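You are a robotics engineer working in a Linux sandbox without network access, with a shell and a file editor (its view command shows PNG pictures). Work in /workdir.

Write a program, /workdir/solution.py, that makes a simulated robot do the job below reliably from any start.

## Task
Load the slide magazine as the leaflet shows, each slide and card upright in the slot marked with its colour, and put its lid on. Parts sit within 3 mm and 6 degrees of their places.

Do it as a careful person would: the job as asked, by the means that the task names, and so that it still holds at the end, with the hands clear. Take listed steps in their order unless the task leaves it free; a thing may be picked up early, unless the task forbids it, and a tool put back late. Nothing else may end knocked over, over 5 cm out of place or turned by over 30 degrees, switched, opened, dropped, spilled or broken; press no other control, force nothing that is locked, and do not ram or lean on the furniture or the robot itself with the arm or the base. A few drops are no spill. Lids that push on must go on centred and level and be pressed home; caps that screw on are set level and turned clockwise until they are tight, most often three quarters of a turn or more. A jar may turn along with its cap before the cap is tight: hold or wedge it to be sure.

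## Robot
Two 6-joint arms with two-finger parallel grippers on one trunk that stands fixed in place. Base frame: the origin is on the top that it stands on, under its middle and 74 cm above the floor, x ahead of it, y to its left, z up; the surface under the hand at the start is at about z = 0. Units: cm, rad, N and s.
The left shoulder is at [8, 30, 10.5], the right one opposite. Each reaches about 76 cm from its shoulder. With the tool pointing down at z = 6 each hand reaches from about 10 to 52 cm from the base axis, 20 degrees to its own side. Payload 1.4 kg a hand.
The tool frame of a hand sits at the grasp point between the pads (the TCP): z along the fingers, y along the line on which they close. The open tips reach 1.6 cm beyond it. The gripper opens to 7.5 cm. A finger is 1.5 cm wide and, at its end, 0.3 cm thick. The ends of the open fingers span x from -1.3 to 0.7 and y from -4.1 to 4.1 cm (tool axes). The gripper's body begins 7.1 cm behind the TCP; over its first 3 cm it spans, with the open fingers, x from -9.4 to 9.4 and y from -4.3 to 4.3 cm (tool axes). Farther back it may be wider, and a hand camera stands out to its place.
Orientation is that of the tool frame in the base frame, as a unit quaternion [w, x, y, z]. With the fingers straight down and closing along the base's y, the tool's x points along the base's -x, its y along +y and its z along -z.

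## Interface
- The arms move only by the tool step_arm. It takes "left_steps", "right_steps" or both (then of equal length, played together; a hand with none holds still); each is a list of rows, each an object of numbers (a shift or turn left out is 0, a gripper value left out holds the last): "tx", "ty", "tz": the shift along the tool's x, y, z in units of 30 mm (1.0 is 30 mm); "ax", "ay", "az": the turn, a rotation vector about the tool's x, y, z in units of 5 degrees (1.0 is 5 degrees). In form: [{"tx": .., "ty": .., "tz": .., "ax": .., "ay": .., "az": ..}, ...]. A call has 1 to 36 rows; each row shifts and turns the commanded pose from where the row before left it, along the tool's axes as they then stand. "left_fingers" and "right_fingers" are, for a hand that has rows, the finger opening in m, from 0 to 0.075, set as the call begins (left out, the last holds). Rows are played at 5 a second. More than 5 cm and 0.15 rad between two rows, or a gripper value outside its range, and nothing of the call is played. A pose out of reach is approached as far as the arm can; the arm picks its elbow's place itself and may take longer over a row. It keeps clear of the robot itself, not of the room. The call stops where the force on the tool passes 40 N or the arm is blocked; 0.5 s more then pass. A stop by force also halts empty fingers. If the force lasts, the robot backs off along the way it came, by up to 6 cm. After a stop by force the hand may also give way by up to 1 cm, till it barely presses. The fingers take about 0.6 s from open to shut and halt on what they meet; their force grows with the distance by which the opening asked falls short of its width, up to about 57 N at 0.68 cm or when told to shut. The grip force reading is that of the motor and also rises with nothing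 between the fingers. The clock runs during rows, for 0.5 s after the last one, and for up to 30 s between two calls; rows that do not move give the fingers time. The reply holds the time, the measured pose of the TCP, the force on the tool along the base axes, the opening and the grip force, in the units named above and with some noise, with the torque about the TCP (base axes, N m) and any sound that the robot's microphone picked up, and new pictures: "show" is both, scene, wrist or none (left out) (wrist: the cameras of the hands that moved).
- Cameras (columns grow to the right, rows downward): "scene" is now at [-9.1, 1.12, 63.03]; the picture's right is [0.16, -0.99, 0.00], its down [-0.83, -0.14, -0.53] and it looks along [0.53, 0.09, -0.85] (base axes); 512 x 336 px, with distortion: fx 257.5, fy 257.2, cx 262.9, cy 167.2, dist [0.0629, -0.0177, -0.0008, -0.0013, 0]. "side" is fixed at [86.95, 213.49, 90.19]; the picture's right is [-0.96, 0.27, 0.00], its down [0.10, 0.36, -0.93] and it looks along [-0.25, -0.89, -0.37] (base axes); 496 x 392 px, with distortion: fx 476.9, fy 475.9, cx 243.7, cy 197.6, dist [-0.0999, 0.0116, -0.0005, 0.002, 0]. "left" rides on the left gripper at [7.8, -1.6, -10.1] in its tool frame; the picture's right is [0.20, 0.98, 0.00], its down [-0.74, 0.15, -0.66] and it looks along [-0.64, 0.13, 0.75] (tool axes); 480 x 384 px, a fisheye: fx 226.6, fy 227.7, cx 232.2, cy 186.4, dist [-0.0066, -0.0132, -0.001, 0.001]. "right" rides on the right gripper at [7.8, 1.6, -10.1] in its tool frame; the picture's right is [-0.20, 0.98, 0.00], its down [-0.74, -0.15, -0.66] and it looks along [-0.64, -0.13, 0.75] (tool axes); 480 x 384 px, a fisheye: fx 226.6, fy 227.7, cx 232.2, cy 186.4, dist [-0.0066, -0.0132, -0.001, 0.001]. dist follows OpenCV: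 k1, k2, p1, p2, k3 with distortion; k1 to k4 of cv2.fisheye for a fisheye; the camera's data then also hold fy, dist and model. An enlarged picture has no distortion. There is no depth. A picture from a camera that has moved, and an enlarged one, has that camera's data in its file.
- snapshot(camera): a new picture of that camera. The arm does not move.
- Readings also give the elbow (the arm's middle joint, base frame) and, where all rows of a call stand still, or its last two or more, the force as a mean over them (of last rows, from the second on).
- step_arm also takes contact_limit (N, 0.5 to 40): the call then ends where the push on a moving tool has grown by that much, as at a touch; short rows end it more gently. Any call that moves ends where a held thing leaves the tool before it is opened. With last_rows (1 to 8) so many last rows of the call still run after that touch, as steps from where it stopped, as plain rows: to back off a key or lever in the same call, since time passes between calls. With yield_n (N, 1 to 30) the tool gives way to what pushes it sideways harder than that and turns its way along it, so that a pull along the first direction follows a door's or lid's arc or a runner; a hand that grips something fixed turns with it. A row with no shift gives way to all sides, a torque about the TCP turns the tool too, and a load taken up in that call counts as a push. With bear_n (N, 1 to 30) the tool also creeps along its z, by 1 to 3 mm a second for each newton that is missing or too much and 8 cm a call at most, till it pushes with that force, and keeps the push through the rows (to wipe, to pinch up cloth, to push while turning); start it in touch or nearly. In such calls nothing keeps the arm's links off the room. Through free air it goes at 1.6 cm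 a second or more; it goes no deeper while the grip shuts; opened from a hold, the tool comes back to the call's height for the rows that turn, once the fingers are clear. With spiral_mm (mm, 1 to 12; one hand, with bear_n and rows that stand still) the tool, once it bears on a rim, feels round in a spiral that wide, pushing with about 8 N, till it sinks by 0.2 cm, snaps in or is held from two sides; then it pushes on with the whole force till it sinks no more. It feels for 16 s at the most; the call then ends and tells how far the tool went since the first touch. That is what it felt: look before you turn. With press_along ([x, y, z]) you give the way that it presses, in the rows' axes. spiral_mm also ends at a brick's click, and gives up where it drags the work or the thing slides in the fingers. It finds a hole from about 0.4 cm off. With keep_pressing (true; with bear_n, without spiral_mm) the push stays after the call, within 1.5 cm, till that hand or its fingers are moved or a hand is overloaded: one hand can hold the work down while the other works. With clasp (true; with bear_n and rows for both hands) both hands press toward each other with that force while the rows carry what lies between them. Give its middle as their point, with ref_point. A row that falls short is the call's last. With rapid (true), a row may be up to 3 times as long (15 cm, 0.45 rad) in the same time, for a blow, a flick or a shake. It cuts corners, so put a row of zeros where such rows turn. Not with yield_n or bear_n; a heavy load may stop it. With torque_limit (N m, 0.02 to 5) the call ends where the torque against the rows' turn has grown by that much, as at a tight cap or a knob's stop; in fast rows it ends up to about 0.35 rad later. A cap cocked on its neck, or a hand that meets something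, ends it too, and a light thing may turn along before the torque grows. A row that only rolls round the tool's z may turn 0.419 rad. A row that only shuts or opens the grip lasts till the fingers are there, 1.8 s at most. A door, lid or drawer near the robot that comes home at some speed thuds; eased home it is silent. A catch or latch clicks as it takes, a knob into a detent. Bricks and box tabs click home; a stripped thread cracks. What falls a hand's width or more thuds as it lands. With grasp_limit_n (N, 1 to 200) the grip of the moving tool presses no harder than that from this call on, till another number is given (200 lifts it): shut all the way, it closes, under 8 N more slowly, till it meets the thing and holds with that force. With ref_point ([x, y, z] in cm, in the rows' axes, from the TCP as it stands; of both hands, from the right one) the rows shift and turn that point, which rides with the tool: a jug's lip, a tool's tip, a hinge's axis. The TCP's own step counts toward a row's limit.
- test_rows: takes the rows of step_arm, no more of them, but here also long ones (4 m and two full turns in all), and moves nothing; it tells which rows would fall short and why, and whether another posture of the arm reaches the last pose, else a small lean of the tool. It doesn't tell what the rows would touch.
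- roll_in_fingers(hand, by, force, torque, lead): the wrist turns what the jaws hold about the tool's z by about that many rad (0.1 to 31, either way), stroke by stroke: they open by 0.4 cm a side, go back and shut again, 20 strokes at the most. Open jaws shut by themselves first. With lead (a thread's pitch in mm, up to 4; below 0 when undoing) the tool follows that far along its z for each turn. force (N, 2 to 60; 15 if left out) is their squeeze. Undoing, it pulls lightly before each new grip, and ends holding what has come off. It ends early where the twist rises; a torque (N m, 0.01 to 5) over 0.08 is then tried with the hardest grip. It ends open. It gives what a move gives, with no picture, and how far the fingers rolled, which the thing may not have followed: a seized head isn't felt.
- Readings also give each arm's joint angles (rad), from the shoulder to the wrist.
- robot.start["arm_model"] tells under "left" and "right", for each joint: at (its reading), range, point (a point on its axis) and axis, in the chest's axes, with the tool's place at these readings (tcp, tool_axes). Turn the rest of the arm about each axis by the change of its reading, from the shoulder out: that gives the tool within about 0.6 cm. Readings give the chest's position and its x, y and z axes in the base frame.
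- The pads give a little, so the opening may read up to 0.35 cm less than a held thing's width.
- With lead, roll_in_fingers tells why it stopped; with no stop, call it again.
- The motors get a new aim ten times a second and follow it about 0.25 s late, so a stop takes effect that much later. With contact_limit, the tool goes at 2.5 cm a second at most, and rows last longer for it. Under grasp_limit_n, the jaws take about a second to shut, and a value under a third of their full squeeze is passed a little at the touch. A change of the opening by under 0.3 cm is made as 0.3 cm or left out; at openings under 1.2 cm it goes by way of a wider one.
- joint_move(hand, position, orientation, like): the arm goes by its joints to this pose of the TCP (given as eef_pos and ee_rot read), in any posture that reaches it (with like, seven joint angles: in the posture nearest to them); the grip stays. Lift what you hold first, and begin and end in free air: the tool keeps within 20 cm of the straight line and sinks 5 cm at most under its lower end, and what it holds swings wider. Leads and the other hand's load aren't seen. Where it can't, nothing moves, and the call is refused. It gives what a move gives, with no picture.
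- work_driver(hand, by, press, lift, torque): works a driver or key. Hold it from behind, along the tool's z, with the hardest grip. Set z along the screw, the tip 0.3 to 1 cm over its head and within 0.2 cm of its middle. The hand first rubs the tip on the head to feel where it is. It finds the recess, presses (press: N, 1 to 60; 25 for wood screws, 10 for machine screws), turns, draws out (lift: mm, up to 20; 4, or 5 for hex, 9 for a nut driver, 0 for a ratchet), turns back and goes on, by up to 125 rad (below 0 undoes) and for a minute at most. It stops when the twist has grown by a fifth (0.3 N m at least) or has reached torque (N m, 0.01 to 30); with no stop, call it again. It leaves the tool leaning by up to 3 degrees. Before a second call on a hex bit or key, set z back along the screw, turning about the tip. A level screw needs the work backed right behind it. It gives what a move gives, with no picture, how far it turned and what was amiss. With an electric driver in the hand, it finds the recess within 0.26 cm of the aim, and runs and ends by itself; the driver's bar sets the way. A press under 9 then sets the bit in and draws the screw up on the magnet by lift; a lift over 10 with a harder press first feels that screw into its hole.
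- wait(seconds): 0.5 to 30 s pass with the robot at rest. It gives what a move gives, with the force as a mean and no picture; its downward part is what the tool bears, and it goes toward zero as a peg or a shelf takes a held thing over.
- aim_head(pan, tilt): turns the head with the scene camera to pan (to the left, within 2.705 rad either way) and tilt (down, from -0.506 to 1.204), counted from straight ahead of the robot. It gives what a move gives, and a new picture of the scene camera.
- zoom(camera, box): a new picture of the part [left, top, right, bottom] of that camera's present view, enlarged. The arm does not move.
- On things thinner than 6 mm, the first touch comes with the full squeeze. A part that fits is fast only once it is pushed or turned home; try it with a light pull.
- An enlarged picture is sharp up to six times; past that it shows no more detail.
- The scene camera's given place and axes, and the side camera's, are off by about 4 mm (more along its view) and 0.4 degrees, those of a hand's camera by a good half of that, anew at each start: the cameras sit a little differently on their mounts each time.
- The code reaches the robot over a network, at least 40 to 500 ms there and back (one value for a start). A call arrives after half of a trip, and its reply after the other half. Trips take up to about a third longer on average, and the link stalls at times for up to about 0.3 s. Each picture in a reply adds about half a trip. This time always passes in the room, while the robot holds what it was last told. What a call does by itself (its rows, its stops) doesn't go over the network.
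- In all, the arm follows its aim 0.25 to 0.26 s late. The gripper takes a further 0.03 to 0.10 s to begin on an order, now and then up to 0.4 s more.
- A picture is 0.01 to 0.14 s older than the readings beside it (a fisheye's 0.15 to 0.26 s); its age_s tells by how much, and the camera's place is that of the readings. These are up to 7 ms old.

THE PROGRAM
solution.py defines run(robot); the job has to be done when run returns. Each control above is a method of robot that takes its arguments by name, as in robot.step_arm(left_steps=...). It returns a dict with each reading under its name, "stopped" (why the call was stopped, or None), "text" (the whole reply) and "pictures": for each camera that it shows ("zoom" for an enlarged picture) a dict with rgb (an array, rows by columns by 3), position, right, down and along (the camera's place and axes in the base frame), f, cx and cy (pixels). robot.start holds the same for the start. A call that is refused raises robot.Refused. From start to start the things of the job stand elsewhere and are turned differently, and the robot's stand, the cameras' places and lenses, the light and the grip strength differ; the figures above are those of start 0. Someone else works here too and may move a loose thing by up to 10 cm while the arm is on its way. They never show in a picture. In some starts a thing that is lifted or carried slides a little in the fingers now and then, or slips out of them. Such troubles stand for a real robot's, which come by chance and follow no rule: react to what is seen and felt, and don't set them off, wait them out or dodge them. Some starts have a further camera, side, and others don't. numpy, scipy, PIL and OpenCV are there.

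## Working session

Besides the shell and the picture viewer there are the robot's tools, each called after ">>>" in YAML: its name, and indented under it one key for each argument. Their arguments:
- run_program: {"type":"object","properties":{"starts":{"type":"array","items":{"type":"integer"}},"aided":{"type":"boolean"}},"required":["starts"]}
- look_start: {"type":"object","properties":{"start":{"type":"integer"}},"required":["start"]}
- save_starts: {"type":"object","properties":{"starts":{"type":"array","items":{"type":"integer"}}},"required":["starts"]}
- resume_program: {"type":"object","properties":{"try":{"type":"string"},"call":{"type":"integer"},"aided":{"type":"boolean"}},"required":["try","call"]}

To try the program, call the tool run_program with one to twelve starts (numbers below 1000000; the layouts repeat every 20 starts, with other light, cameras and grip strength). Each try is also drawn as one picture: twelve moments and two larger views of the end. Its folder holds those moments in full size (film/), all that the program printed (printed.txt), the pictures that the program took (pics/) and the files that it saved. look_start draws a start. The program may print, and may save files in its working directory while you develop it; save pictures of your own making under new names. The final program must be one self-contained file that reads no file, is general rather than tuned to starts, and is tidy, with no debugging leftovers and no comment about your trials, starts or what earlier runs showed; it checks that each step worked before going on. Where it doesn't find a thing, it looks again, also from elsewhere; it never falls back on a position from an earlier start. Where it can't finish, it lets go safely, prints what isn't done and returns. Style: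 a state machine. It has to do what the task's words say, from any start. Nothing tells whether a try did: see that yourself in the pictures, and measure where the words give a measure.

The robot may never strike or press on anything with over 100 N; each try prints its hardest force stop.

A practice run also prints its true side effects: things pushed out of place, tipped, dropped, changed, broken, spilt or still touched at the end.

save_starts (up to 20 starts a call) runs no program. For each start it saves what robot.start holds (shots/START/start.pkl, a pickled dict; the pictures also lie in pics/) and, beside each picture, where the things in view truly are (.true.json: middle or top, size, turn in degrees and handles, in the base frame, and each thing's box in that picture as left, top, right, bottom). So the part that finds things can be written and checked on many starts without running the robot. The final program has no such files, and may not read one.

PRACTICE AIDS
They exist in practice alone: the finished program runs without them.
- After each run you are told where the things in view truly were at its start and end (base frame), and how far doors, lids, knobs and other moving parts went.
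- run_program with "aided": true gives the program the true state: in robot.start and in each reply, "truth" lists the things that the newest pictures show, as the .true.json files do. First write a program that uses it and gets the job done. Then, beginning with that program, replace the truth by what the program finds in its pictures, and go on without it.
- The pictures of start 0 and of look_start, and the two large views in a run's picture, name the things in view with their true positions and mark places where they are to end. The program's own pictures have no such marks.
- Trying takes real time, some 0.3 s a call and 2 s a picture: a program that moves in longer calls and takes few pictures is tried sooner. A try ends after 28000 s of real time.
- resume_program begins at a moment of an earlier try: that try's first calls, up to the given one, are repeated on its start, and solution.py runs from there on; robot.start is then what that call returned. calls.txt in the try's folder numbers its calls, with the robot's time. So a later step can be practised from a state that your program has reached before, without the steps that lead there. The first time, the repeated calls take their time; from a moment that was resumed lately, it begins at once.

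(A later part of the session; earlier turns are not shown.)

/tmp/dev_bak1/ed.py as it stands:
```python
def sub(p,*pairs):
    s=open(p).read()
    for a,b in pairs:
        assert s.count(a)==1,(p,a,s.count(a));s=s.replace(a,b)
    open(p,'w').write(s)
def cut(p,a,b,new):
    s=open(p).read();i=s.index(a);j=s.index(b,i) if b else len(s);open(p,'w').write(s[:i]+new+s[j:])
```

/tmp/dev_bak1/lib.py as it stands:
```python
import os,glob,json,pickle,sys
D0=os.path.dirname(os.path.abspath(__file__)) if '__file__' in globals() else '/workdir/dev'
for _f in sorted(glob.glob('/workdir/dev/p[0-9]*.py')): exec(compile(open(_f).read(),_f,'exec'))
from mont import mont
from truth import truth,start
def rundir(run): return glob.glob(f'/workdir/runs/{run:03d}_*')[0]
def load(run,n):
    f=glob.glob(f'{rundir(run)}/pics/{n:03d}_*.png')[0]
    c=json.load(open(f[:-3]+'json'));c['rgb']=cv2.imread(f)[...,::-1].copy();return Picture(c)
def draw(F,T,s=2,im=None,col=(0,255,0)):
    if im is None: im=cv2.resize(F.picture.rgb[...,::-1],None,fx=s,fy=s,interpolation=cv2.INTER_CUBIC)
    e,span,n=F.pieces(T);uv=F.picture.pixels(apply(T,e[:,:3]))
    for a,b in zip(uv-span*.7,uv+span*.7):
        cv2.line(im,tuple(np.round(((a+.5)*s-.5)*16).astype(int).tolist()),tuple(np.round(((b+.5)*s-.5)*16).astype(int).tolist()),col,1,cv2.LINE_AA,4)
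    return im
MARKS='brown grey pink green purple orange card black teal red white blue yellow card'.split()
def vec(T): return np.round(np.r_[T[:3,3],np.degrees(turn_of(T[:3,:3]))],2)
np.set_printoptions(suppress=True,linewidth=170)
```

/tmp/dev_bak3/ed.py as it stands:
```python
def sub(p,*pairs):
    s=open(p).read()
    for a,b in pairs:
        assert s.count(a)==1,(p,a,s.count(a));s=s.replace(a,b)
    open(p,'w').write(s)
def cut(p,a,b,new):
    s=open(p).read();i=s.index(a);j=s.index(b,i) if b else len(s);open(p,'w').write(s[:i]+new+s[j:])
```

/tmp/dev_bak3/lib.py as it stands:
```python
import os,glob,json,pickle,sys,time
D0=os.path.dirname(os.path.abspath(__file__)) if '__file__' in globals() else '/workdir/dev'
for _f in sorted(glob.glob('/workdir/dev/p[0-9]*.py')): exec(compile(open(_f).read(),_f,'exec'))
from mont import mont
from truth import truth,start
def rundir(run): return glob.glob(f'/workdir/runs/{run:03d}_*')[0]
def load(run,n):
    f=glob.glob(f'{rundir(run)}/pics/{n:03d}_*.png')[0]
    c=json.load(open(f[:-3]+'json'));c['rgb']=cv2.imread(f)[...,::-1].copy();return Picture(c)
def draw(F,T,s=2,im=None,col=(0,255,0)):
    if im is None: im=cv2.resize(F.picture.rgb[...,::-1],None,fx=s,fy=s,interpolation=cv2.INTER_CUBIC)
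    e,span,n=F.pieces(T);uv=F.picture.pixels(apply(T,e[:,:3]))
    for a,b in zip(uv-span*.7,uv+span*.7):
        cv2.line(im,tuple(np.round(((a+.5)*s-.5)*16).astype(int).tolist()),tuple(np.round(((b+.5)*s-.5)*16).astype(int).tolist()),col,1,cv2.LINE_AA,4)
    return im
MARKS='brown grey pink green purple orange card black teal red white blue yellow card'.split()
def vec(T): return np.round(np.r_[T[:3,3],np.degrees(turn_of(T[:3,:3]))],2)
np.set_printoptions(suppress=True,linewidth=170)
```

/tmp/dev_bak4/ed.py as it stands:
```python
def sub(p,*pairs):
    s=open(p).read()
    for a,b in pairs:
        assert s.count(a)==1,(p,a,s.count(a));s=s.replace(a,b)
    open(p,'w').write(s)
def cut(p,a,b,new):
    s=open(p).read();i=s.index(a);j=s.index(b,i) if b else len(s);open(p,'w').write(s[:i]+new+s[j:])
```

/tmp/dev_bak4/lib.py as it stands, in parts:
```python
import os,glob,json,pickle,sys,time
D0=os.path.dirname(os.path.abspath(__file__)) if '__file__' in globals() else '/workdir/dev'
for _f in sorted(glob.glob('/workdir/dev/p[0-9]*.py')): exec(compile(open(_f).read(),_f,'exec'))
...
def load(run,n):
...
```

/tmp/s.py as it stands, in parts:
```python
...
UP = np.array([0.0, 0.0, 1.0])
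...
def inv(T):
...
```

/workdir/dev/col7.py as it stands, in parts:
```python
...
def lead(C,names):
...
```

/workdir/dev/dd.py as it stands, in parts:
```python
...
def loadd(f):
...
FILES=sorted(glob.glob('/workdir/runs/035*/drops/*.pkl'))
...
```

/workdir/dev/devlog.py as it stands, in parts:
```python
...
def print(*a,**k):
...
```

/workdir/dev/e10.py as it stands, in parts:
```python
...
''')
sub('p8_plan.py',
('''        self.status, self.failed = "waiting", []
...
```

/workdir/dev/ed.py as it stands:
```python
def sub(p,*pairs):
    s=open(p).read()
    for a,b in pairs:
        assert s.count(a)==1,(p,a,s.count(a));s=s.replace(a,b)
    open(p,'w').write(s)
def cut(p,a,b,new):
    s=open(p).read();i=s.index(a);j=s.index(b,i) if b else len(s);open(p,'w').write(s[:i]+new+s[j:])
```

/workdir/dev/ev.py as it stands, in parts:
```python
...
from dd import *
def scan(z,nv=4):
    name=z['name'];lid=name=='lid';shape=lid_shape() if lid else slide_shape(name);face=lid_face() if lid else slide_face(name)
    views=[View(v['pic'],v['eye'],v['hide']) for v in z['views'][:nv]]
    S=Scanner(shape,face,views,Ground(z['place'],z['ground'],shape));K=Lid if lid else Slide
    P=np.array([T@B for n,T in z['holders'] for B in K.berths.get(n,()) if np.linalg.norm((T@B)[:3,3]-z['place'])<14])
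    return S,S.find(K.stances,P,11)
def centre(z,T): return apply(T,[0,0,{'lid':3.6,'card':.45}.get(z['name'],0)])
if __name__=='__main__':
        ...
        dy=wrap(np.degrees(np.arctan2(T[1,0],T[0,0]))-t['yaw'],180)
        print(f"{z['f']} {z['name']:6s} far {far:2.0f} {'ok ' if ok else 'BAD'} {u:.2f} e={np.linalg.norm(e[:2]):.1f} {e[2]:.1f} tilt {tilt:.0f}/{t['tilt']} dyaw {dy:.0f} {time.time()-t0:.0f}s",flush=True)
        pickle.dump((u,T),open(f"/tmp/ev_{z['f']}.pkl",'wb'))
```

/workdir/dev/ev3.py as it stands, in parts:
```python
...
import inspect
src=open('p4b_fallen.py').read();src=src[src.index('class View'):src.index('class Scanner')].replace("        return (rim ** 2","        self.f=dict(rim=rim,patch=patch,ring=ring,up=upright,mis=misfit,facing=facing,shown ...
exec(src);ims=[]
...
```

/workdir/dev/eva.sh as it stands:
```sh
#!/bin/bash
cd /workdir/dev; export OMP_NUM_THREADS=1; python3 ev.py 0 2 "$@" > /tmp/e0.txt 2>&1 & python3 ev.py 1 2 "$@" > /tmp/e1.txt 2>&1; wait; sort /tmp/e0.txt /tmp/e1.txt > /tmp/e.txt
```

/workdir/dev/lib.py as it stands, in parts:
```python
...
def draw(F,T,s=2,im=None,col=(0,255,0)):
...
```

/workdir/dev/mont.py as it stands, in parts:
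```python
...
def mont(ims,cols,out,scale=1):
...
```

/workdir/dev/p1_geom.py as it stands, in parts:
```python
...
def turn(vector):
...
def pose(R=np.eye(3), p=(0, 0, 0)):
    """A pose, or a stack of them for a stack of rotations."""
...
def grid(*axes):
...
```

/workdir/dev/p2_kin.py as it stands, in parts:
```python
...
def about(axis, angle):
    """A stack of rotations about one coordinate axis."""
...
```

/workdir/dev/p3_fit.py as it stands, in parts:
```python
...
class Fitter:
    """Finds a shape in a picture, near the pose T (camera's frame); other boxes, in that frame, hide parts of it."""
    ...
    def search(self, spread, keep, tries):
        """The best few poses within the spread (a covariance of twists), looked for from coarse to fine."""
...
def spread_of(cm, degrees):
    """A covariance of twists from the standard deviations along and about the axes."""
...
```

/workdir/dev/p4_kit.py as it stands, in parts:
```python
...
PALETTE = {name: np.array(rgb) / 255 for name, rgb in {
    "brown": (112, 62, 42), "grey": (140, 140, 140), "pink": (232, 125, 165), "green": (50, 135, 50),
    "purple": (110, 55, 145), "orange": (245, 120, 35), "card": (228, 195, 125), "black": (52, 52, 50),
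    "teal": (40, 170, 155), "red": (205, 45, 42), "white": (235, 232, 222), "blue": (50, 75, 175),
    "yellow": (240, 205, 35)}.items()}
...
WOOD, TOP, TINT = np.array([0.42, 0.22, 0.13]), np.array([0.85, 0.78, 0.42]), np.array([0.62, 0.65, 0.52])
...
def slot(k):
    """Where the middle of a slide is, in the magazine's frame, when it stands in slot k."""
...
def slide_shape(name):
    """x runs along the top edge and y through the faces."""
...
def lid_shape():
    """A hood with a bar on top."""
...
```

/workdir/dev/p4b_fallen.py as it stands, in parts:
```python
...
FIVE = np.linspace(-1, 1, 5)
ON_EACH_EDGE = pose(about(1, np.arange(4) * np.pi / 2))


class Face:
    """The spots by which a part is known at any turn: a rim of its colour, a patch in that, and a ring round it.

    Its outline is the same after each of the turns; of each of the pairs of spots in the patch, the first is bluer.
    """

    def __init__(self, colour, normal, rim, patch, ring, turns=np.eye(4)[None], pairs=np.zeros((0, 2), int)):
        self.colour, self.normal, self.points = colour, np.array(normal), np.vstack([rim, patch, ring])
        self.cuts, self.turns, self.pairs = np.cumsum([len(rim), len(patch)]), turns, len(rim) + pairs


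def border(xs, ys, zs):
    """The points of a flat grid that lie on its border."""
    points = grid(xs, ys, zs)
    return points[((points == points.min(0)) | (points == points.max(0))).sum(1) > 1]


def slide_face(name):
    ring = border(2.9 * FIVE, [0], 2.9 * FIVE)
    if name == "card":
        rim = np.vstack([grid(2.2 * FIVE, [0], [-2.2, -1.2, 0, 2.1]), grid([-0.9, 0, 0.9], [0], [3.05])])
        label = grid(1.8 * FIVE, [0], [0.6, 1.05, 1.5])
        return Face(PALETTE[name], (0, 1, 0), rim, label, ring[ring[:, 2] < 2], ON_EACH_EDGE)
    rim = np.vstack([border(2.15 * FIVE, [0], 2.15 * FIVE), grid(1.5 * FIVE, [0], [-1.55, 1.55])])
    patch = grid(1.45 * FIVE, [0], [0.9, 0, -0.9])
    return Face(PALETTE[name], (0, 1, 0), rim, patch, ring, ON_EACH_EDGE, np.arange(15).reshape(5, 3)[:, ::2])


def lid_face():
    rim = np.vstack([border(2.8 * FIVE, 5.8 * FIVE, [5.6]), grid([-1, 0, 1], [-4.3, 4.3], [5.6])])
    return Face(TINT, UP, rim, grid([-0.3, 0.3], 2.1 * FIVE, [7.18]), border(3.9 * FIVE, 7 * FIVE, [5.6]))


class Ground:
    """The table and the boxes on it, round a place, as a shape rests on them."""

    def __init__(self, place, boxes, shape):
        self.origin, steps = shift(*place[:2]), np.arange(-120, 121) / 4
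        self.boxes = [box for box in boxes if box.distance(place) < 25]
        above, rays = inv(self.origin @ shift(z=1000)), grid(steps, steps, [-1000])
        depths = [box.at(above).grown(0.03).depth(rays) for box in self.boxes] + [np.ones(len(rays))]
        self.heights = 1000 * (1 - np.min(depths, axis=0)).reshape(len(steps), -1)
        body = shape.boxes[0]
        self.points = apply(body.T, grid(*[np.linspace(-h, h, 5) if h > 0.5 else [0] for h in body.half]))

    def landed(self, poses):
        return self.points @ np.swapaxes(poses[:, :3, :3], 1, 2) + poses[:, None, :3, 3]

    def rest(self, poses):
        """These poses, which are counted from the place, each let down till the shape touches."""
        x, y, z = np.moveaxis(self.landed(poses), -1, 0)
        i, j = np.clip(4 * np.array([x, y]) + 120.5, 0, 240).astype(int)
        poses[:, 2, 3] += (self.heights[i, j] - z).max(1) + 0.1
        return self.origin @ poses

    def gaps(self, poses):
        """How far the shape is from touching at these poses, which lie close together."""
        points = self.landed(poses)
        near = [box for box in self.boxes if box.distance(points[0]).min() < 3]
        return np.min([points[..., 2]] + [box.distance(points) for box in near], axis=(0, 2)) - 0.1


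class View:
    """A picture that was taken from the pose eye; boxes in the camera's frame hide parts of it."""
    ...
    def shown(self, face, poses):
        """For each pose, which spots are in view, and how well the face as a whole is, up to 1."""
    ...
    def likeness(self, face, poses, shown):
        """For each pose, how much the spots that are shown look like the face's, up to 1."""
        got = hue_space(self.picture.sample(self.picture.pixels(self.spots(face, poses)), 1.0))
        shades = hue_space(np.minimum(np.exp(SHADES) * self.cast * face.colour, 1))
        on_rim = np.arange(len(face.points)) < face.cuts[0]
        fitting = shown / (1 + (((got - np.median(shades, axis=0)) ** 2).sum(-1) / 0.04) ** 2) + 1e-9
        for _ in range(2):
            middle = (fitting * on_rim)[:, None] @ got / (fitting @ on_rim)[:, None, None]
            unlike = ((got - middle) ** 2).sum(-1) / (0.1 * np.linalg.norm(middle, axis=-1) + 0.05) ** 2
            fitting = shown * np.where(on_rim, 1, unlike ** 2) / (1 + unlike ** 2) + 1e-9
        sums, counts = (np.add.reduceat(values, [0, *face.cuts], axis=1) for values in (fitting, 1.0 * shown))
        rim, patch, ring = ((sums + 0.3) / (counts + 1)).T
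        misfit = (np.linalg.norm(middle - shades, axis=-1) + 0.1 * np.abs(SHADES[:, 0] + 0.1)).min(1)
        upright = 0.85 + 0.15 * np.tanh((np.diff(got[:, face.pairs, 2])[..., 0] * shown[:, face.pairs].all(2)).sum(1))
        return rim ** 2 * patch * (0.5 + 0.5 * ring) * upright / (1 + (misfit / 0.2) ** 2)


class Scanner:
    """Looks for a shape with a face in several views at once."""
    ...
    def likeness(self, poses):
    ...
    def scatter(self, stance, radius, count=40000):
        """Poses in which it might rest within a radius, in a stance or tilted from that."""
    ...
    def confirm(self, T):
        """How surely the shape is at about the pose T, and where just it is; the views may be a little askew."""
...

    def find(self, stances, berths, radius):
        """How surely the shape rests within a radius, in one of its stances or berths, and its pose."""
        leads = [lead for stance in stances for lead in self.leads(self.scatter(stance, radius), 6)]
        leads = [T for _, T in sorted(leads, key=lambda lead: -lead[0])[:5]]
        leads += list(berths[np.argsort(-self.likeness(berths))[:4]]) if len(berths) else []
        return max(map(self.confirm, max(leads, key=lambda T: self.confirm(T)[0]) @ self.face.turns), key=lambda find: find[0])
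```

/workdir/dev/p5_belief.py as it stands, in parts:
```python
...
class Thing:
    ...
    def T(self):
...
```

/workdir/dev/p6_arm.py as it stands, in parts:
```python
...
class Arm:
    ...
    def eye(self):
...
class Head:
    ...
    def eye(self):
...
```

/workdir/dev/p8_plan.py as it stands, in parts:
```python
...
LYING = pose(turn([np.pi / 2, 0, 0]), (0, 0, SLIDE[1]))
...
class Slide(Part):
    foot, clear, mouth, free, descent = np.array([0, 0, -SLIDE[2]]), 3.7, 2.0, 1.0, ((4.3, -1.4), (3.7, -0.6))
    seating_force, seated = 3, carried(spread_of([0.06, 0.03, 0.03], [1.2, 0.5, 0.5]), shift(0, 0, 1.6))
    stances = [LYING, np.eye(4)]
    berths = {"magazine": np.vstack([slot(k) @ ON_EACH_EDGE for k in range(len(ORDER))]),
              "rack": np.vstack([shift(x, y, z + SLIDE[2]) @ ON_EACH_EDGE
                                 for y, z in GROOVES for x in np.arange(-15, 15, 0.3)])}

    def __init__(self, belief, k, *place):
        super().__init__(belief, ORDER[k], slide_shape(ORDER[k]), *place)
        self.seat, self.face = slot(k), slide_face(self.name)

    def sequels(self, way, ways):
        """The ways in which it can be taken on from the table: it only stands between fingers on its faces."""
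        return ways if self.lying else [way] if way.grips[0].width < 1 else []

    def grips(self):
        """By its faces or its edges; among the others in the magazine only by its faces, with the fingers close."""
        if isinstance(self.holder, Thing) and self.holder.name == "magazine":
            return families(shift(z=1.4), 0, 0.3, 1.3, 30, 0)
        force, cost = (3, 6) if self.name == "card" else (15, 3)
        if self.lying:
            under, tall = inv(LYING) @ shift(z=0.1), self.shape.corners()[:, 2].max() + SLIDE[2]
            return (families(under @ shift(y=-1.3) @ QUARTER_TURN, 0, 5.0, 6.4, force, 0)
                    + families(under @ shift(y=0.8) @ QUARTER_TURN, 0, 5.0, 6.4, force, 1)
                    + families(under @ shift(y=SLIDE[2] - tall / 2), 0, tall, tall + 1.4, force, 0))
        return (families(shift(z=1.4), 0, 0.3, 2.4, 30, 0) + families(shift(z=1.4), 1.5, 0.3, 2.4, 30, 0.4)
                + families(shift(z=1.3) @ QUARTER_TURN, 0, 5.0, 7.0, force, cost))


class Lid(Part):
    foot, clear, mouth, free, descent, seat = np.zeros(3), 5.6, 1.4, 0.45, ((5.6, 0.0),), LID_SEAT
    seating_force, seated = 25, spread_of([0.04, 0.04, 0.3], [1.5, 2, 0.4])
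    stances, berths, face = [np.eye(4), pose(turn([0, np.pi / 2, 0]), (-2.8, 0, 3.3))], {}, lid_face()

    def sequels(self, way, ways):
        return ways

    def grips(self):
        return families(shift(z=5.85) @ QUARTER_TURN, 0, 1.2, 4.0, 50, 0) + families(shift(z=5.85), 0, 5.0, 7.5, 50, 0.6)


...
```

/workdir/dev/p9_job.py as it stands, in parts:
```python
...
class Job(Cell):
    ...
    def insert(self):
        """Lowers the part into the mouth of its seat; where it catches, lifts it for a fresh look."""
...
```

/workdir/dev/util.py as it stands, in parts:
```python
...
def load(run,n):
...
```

```bash
J=/tmp/bash_jobs.1000/eeea461b81e7; for i in $(seq 50); do [ -f $J/rc ] && break; sleep 10; done; cat $J/rc $J/stdout $J/stderr; wc -l /tmp/e0.txt /tmp/e1.txt
```

```text
0
201:0118 pink   far  1 BAD 0.20 e=6.6 -4.2 tilt 91/0 dyaw 0 18s
201:0145 green  far  8 ok  0.15 e=0.1 0.4 tilt 91/90 dyaw -9 16s
201:0174 purple far 18 BAD 0.14 e=26.5 0.8 tilt 1/90 dyaw 2 16s
201:0263 black  far 19 BAD 0.06 e=20.2 4.3 tilt 1/90 dyaw -42 16s
201:0291 teal   far 20 BAD 0.14 e=5.8 2.6 tilt 60/21 dyaw -25 13s
201:0377 blue   far  7 ok  0.19 e=0.4 -0.1 tilt 90/90 dyaw 16 15s
201:0405 yellow far 16 ok  0.26 e=1.0 0.3 tilt 106/90 dyaw -3 12s
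201:0434 card   far  1 ok  0.19 e=0.7 0.1 tilt 1/0 dyaw -1 15s
201:0494 lid    far  6 ok  0.18 e=0.3 0.2 tilt 90/90 dyaw 6 12s
302:0142 green  far  3 BAD 0.03 e=16.5 2.8 tilt 95/76 dyaw -75 6s
302:0287 teal   far 11 BAD 0.15 e=18.6 -1.8 tilt 89/119 dyaw -6 18s
302:0345 white  far  4 BAD 0.14 e=16.6 -3.0 tilt 95/18 dyaw -5 14s
302:0439 card   far  6 ok  0.15 e=0.8 0.6 tilt 85/90 dyaw 3 16s
415:0234 card   far  1 ok  0.09 e=1.3 0.5 tilt 1/0 dyaw 1 16s
415:0321 red    far  5 BAD 0.16 e=6.8 -0.4 tilt 90/90 dyaw 0 18s
415:0350 white  far 17 BAD 0.07 e=13.0 2.0 tilt 0/107 dyaw -55 14s
415:0382 blue   far  1 ok  0.18 e=1.4 0.2 tilt 4/0 dyaw 0 15s
415:0541 lid    far 17 BAD 0.05 e=19.2 0.8 tilt 82/124 dyaw 46 11s
617:0083 grey   far 18 BAD 0.23 e=11.7 -1.1 tilt 91/65 dyaw -72 17s
617:0197 orange far 15 BAD 0.22 e=28.8 0.0 tilt 88/90 dyaw 75 15s
617:0224 card   far  3 ok  0.13 e=1.0 -0.0 tilt 1/4 dyaw -0 17s
617:0524 lid    far  9 BAD 0.05 e=4.0 0.2 tilt 89/90 dyaw 51 12s
713:0087 grey   far  4 ok  0.16 e=0.6 0.3 tilt 70/64 dyaw -1 16s
713:0468 lid    far  8 ok  0.08 e=2.3 0.0 tilt 88/90 dyaw 32 13s
71
  42 /tmp/e0.txt
  42 /tmp/e1.txt
  84 total
```

```bash
cd /workdir/dev; python3 dd.py 617:0524 415:0541 415:0506 302:0607
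```

```text
(no output)
```

View /workdir/v/a.png

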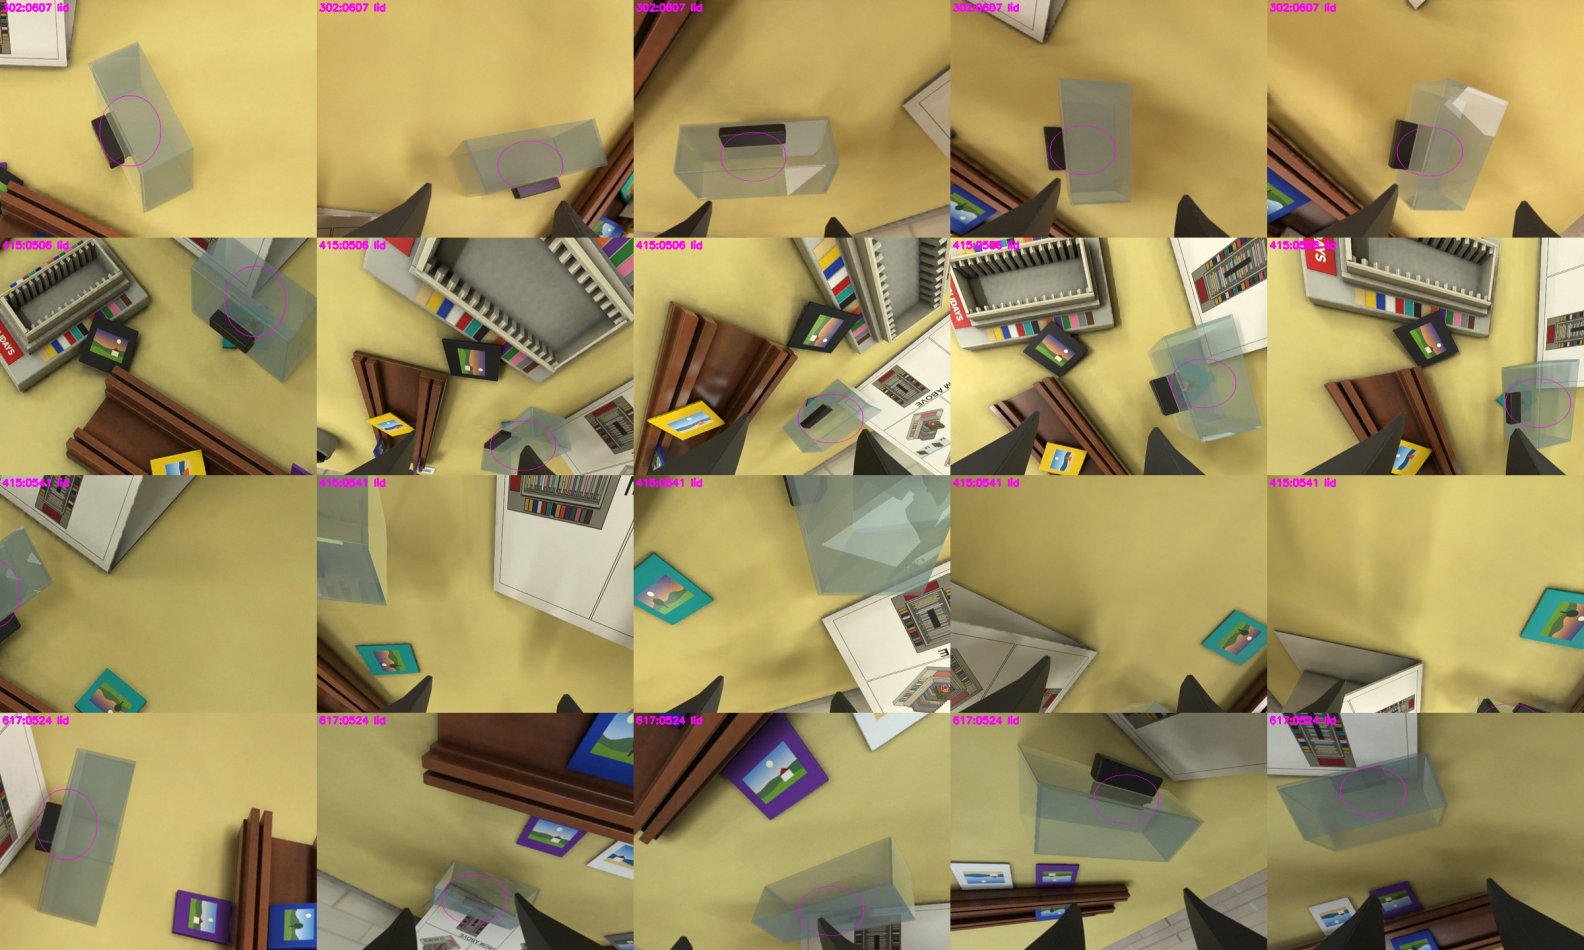

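```bash
cd /workdir/dev; cat > /tmp/e.py <<'E'
import sys;sys.path.insert(0,'/workdir/dev')
from ed import *
cut('p4b_fallen.py','def lid_face():','class Ground','''def lid_top():
    rim = np.vstack([border(2.8 * FIVE, 5.8 * FIVE, [5.6]), grid([-1, 0, 1], [-4.3, 4.3], [5.6])])
    return Face(TINT, UP, rim, grid([-0.3, 0.3], 2.1 * FIVE, [7.18]), border(3.9 * FIVE, 7 * FIVE, [5.6]))


def lid_side():
    rim, ring = grid([-3.3], 5.8 * FIVE, 2.8 + 2.3 * FIVE), border([-3.3], 7 * FIVE, 2.8 + 3.4 * FIVE)
    return Face(TINT, (1, 0, 0), rim, grid([-0.6], 2.1 * FIVE, [6.4, 6.9]), ring)


''')
cut('p4b_fallen.py','    def find(self, stances, berths, radius):',None,'''    def find(self, stance, berths, radius):
        """How surely the shape rests within a radius, in about this stance or in one of these berths, and its pose."""
        leads = [T for _, T in sorted(self.leads(self.scatter(stance, radius), 6), key=lambda lead: -lead[0])[:3]]
        leads += list(berths[np.argsort(-self.likeness(berths))[:4]]) if len(berths) else []
        best = max(leads, key=lambda T: self.confirm(T)[0])
        return max(map(self.confirm, best @ self.face.turns), key=lambda find: find[0])
''')
sub('p8_plan.py',("    stances, berths, face = [np.eye(4), pose(turn([0, np.pi / 2, 0]), (-2.8, 0, 3.3))], {}, lid_face()","    stances, berths = [(np.eye(4), lid_top()), (pose(turn([0, np.pi / 2, 0]), (-2.8, 0, 3.3)), lid_side())], {}"),
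("    stances = [LYING, np.eye(4)]\n",""),("self.seat, self.face = slot(k), slide_face(self.name)","self.seat, self.stances = slot(k), [(stance, slide_face(self.name)) for stance in (LYING, np.eye(4))]"))
cut('ev.py','def scan','def centre','''def scan(z,nv=5):
    name=z['name'];lid=name=='lid';shape=lid_shape() if lid else slide_shape(name)
    views=[View(v['pic'],v['eye'],v['hide']) for v in z['views'][:nv]];G=Ground(z['place'],z['ground'],shape);K=Lid if lid else Slide
    P=np.array([T@B for n,T in z['holders'] for B in K.berths.get(n,()) if np.linalg.norm((T@B)[:3,3]-z['place'])<14])
    r=[Scanner(shape,face,views,G).find(st,P,11) for st,face in (Lid.stances if lid else [(LYING,slide_face(name)),(np.eye(4),slide_face(name))])]
    return [round(x[0],2) for x in r],max(r,key=lambda x:x[0])
''')
sub('ev.py',('{time.time()-t0:.0f}s"','{time.time()-t0:.0f}s {S}"'))
E
python3 /tmp/e.py; ./eva.sh lid; cat /tmp/e.txt
```

```text
201:0460 lid    far  6 ok  0.40 e=0.2 0.2 tilt 1/0 dyaw 0 17s [np.float64(0.4), np.float64(0.07)]
201:0494 lid    far  6 ok  0.32 e=0.3 0.1 tilt 90/90 dyaw 2 17s [np.float64(0.02), np.float64(0.32)]
302:0467 lid    far  1 ok  0.28 e=0.3 -0.2 tilt 1/0 dyaw -0 18s [np.float64(0.28), np.float64(0.05)]
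302:0503 lid    far  8 ok  0.31 e=0.1 -0.1 tilt 1/0 dyaw -1 17s [np.float64(0.31), np.float64(0.04)]
302:0538 lid    far  4 ok  0.31 e=0.3 -0.2 tilt 1/0 dyaw -1 15s [np.float64(0.31), np.float64(0.12)]
302:0574 lid    far  0 ok  0.33 e=0.5 -0.2 tilt 1/0 dyaw -0 16s [np.float64(0.33), np.float64(0.07)]
302:0607 lid    far  4 ok  0.36 e=0.2 -0.1 tilt 90/90 dyaw -83 19s [np.float64(0.02), np.float64(0.36)]
415:0471 lid    far  7 ok  0.30 e=1.5 0.0 tilt 8/9 dyaw 1 19s [np.float64(0.3), np.float64(0.14)]
415:0506 lid    far 11 ok  0.23 e=1.5 0.2 tilt 91/90 dyaw 56 17s [np.float64(0.05), np.float64(0.23)]
415:0541 lid    far 17 BAD 0.04 e=29.4 -0.3 tilt 1/124 dyaw -27 16s [np.float64(0.04), np.float64(0.04)]
617:0456 lid    far  1 ok  0.39 e=1.8 -0.1 tilt 0/0 dyaw -1 17s [np.float64(0.39), np.float64(0.13)]
617:0490 lid    far  0 ok  0.37 e=1.7 -0.0 tilt 0/0 dyaw -0 16s [np.float64(0.37), np.float64(0.12)]
617:0524 lid    far  9 BAD 0.17 e=3.0 -0.0 tilt 90/90 dyaw -50 17s [np.float64(0.04), np.float64(0.17)]
713:0468 lid    far  8 BAD 0.19 e=3.6 -0.0 tilt 90/90 dyaw 68 17s [np.float64(0.03), np.float64(0.19)]
```

```bash
cd /workdir/dev; cat > ev4.py <<'E'
from ev import *
ims=[]
for f in FILES:
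    z=loadd(f)
    if z['f'] not in sys.argv: continue
    name=z['name'];shape=lid_shape() if name=='lid' else slide_shape(name);u,T=pickle.load(open(f"/tmp/ev_{z['f']}.pkl",'rb'))
    for v in z['views']:
        F=Fitter(v['pic'],shape,inv(v['eye'])@T,v['hide']);m=F.find(spread_of(.3,3),1,600);print(round(m.score,2),end=' ')
        ims.append(cv2.resize(draw(F,F.T,1,col=(0,0,255)),(400,300)))
    print()
mont(ims,5,'/workdir/v/a.png',.8)
E
python3 ev4.py 617:0524 713:0468
```

```text
0.74 0.51 0.3 0.7 0.11 
0.72 0.63 0.7 0.23 0.6 
```

View /workdir/v/a.png

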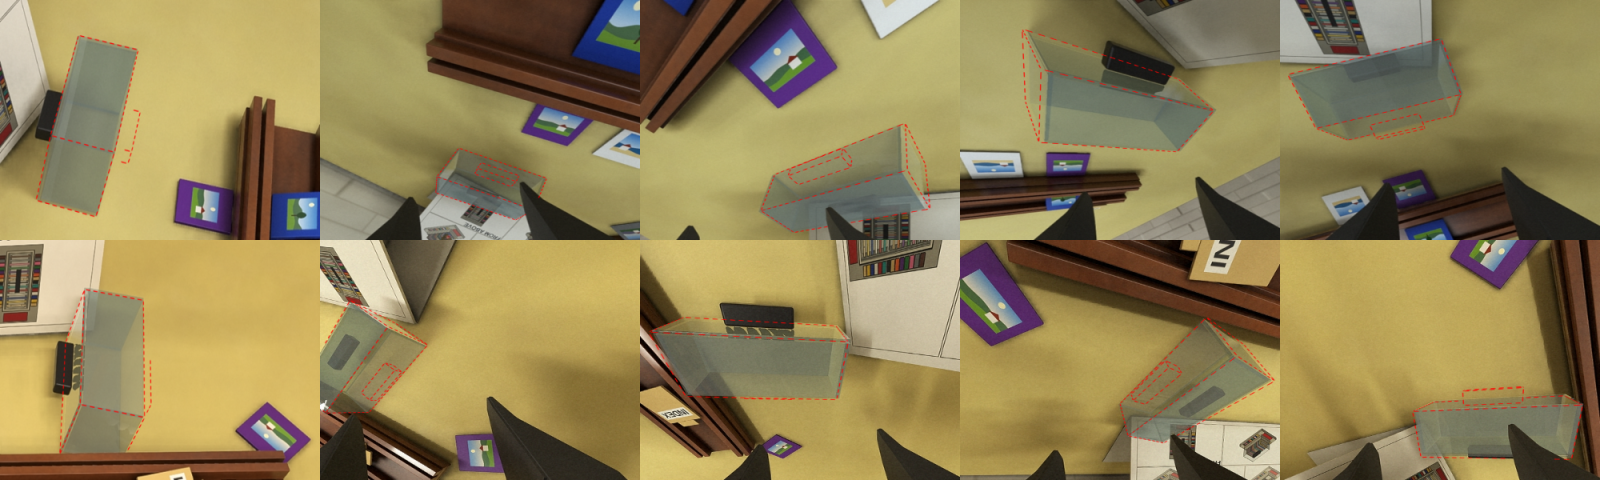

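```bash
cd /workdir/dev; cat > /tmp/e.py <<'E'
import sys;sys.path.insert(0,'/workdir/dev')
from ed import *
cut('p4b_fallen.py','class Face:','def border','''class Face:
    """The spots by which a part is known: a rim of its colour, a patch of other colours, and a ring round it.

    Its outline is the same after each of the turns. What tells them apart is that, in the patch, each odd spot's
    colour lies farther along the cue than that of the even one before it.
    """

    def __init__(self, colour, normal, rim, patch, ring, turns=(np.eye(4),), cue=(0, 0, 0)):
        self.colour, self.normal, self.points = colour, np.array(normal), np.vstack([rim, patch, ring])
        self.cuts, self.turns, self.cue = np.cumsum([len(rim), len(patch)]), np.array(turns), np.array(cue)
        self.pairs = np.arange(*self.cuts).reshape(-1, 2)


''')
sub('p4b_fallen.py',('''        label = grid(1.8 * FIVE, [0], [0.6, 1.05, 1.5])''','''        label = grid(1.8 * FIVE, [0], [0.65, 1.45])'''),
('''    patch = grid(1.45 * FIVE, [0], [0.9, 0, -0.9])
    return Face(PALETTE[name], (0, 1, 0), rim, patch, ring, ON_EACH_EDGE, np.arange(15).reshape(5, 3)[:, ::2])
''','''    return Face(PALETTE[name], (0, 1, 0), rim, grid(1.45 * FIVE, [0], [0.9, -0.9]), ring, ON_EACH_EDGE, YELLOWER)
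'''),('''    return Face(TINT, (1, 0, 0), rim, grid([-0.6], 2.1 * FIVE, [6.4, 6.9]), ring)
''','''    turns = np.eye(4), pose(turn([np.pi, 0, 0]), (0, 0, 5.6))
    return Face(TINT, (1, 0, 0), rim, grid([-0.6], 2.1 * FIVE, [6.7, -1.1]), ring, turns, BRIGHTER)
'''),('''        upright = 0.85 + 0.15 * np.tanh((np.diff(got[:, face.pairs, 2])[..., 0] * shown[:, face.pairs].all(2)).sum(1))
''','''        cued = np.diff(got[:, face.pairs] @ face.cue)[..., 0] * shown[:, face.pairs].all(2)
        upright = 0.8 + 0.2 * np.tanh(cued.sum(1))
'''),('''ON_EACH_EDGE = pose(about(1, np.arange(4) * np.pi / 2))
''','''ON_EACH_EDGE = pose(about(1, np.arange(4) * np.pi / 2))
BRIGHTER, YELLOWER = (1, 0, 0), (0, 0, 1)
'''))
E
python3 /tmp/e.py; ./eva.sh lid; cat /tmp/e.txt;  (./eva.sh > /dev/null 2>&1 &)
```

```text
201:0460 lid    far  6 ok  0.38 e=0.2 0.2 tilt 1/0 dyaw 0 18s [np.float64(0.38), np.float64(0.17)]
201:0494 lid    far  6 ok  0.27 e=0.3 0.1 tilt 90/90 dyaw 8 18s [np.float64(0.02), np.float64(0.27)]
302:0467 lid    far  1 ok  0.26 e=0.3 -0.2 tilt 1/0 dyaw -0 19s [np.float64(0.26), np.float64(0.07)]
302:0503 lid    far  8 ok  0.30 e=0.1 -0.1 tilt 1/0 dyaw -1 19s [np.float64(0.3), np.float64(0.08)]
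302:0538 lid    far  4 ok  0.29 e=0.3 -0.2 tilt 1/0 dyaw -1 18s [np.float64(0.29), np.float64(0.12)]
302:0574 lid    far  0 ok  0.31 e=0.5 -0.2 tilt 1/0 dyaw -0 18s [np.float64(0.31), np.float64(0.09)]
302:0607 lid    far  4 ok  0.36 e=0.2 -0.1 tilt 90/90 dyaw 87 17s [np.float64(0.02), np.float64(0.36)]
415:0471 lid    far  7 ok  0.29 e=1.5 0.0 tilt 8/9 dyaw 1 18s [np.float64(0.29), np.float64(0.07)]
415:0506 lid    far 11 ok  0.16 e=1.4 0.2 tilt 91/90 dyaw 74 19s [np.float64(0.04), np.float64(0.16)]
415:0541 lid    far 17 BAD 0.07 e=15.1 -0.4 tilt 100/124 dyaw 31 16s [np.float64(0.04), np.float64(0.07)]
617:0456 lid    far  1 ok  0.37 e=1.8 -0.1 tilt 0/0 dyaw -1 17s [np.float64(0.37), np.float64(0.11)]
617:0490 lid    far  0 ok  0.35 e=1.7 -0.0 tilt 0/0 dyaw -0 18s [np.float64(0.35), np.float64(0.14)]
617:0524 lid    far  9 ok  0.31 e=1.4 0.0 tilt 90/90 dyaw -36 18s [np.float64(0.04), np.float64(0.31)]
713:0468 lid    far  8 ok  0.34 e=2.3 -0.1 tilt 90/90 dyaw -66 18s [np.float64(0.03), np.float64(0.34)]
```

```bash
cd /workdir/runs; cat 02[4-9]*/log.txt 03[0-2]*/log.txt | grep APPROACH | python3 -c "
import sys,re,collections,numpy as np
from scipy.spatial.transform import Rotation as R
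C=collections.defaultdict(collections.Counter)
for l in sys.stdin:
    w=l.split();m=re.search(r'grip=\[(.*?)\]',l)
    if not m: continue
    g=[float(x) for x in m[1].split()];M=R.from_rotvec(np.radians(g[3:])).as_matrix()
    t=round(np.degrees(np.arcsin(-M[2,0]))/5)*5
    C[('lid' if w[4]=='lid' else 'slide','y' if abs(M[1,1])>.7 else 'x')][t]+=1
for k,v in C.items(): print(k,sorted(v.items()))
"; cat /tmp/e0.txt /tmp/e1.txt | wc -l
```

```text
('slide', 'y') [(-45, 2), (-35, 2), (-30, 2), (-25, 2), (-15, 10), (-10, 9), (-5, 4), (0, 16), (5, 9), (10, 12), (15, 36), (20, 56), (25, 103), (30, 65), (35, 26), (40, 29), (45, 12), (50, 15), (55, 8), (60, 3), (65, 2)]
('slide', 'x') [(-10, 3), (-5, 1), (5, 1), (10, 4), (15, 1), (20, 1), (50, 2), (60, 1), (65, 3)]
('lid', 'x') [(5, 1), (10, 1), (15, 1), (25, 2), (30, 6), (35, 3), (40, 5), (45, 1), (50, 2), (60, 2)]
('lid', 'y') [(30, 4), (35, 1), (45, 2), (55, 1)]
8
```

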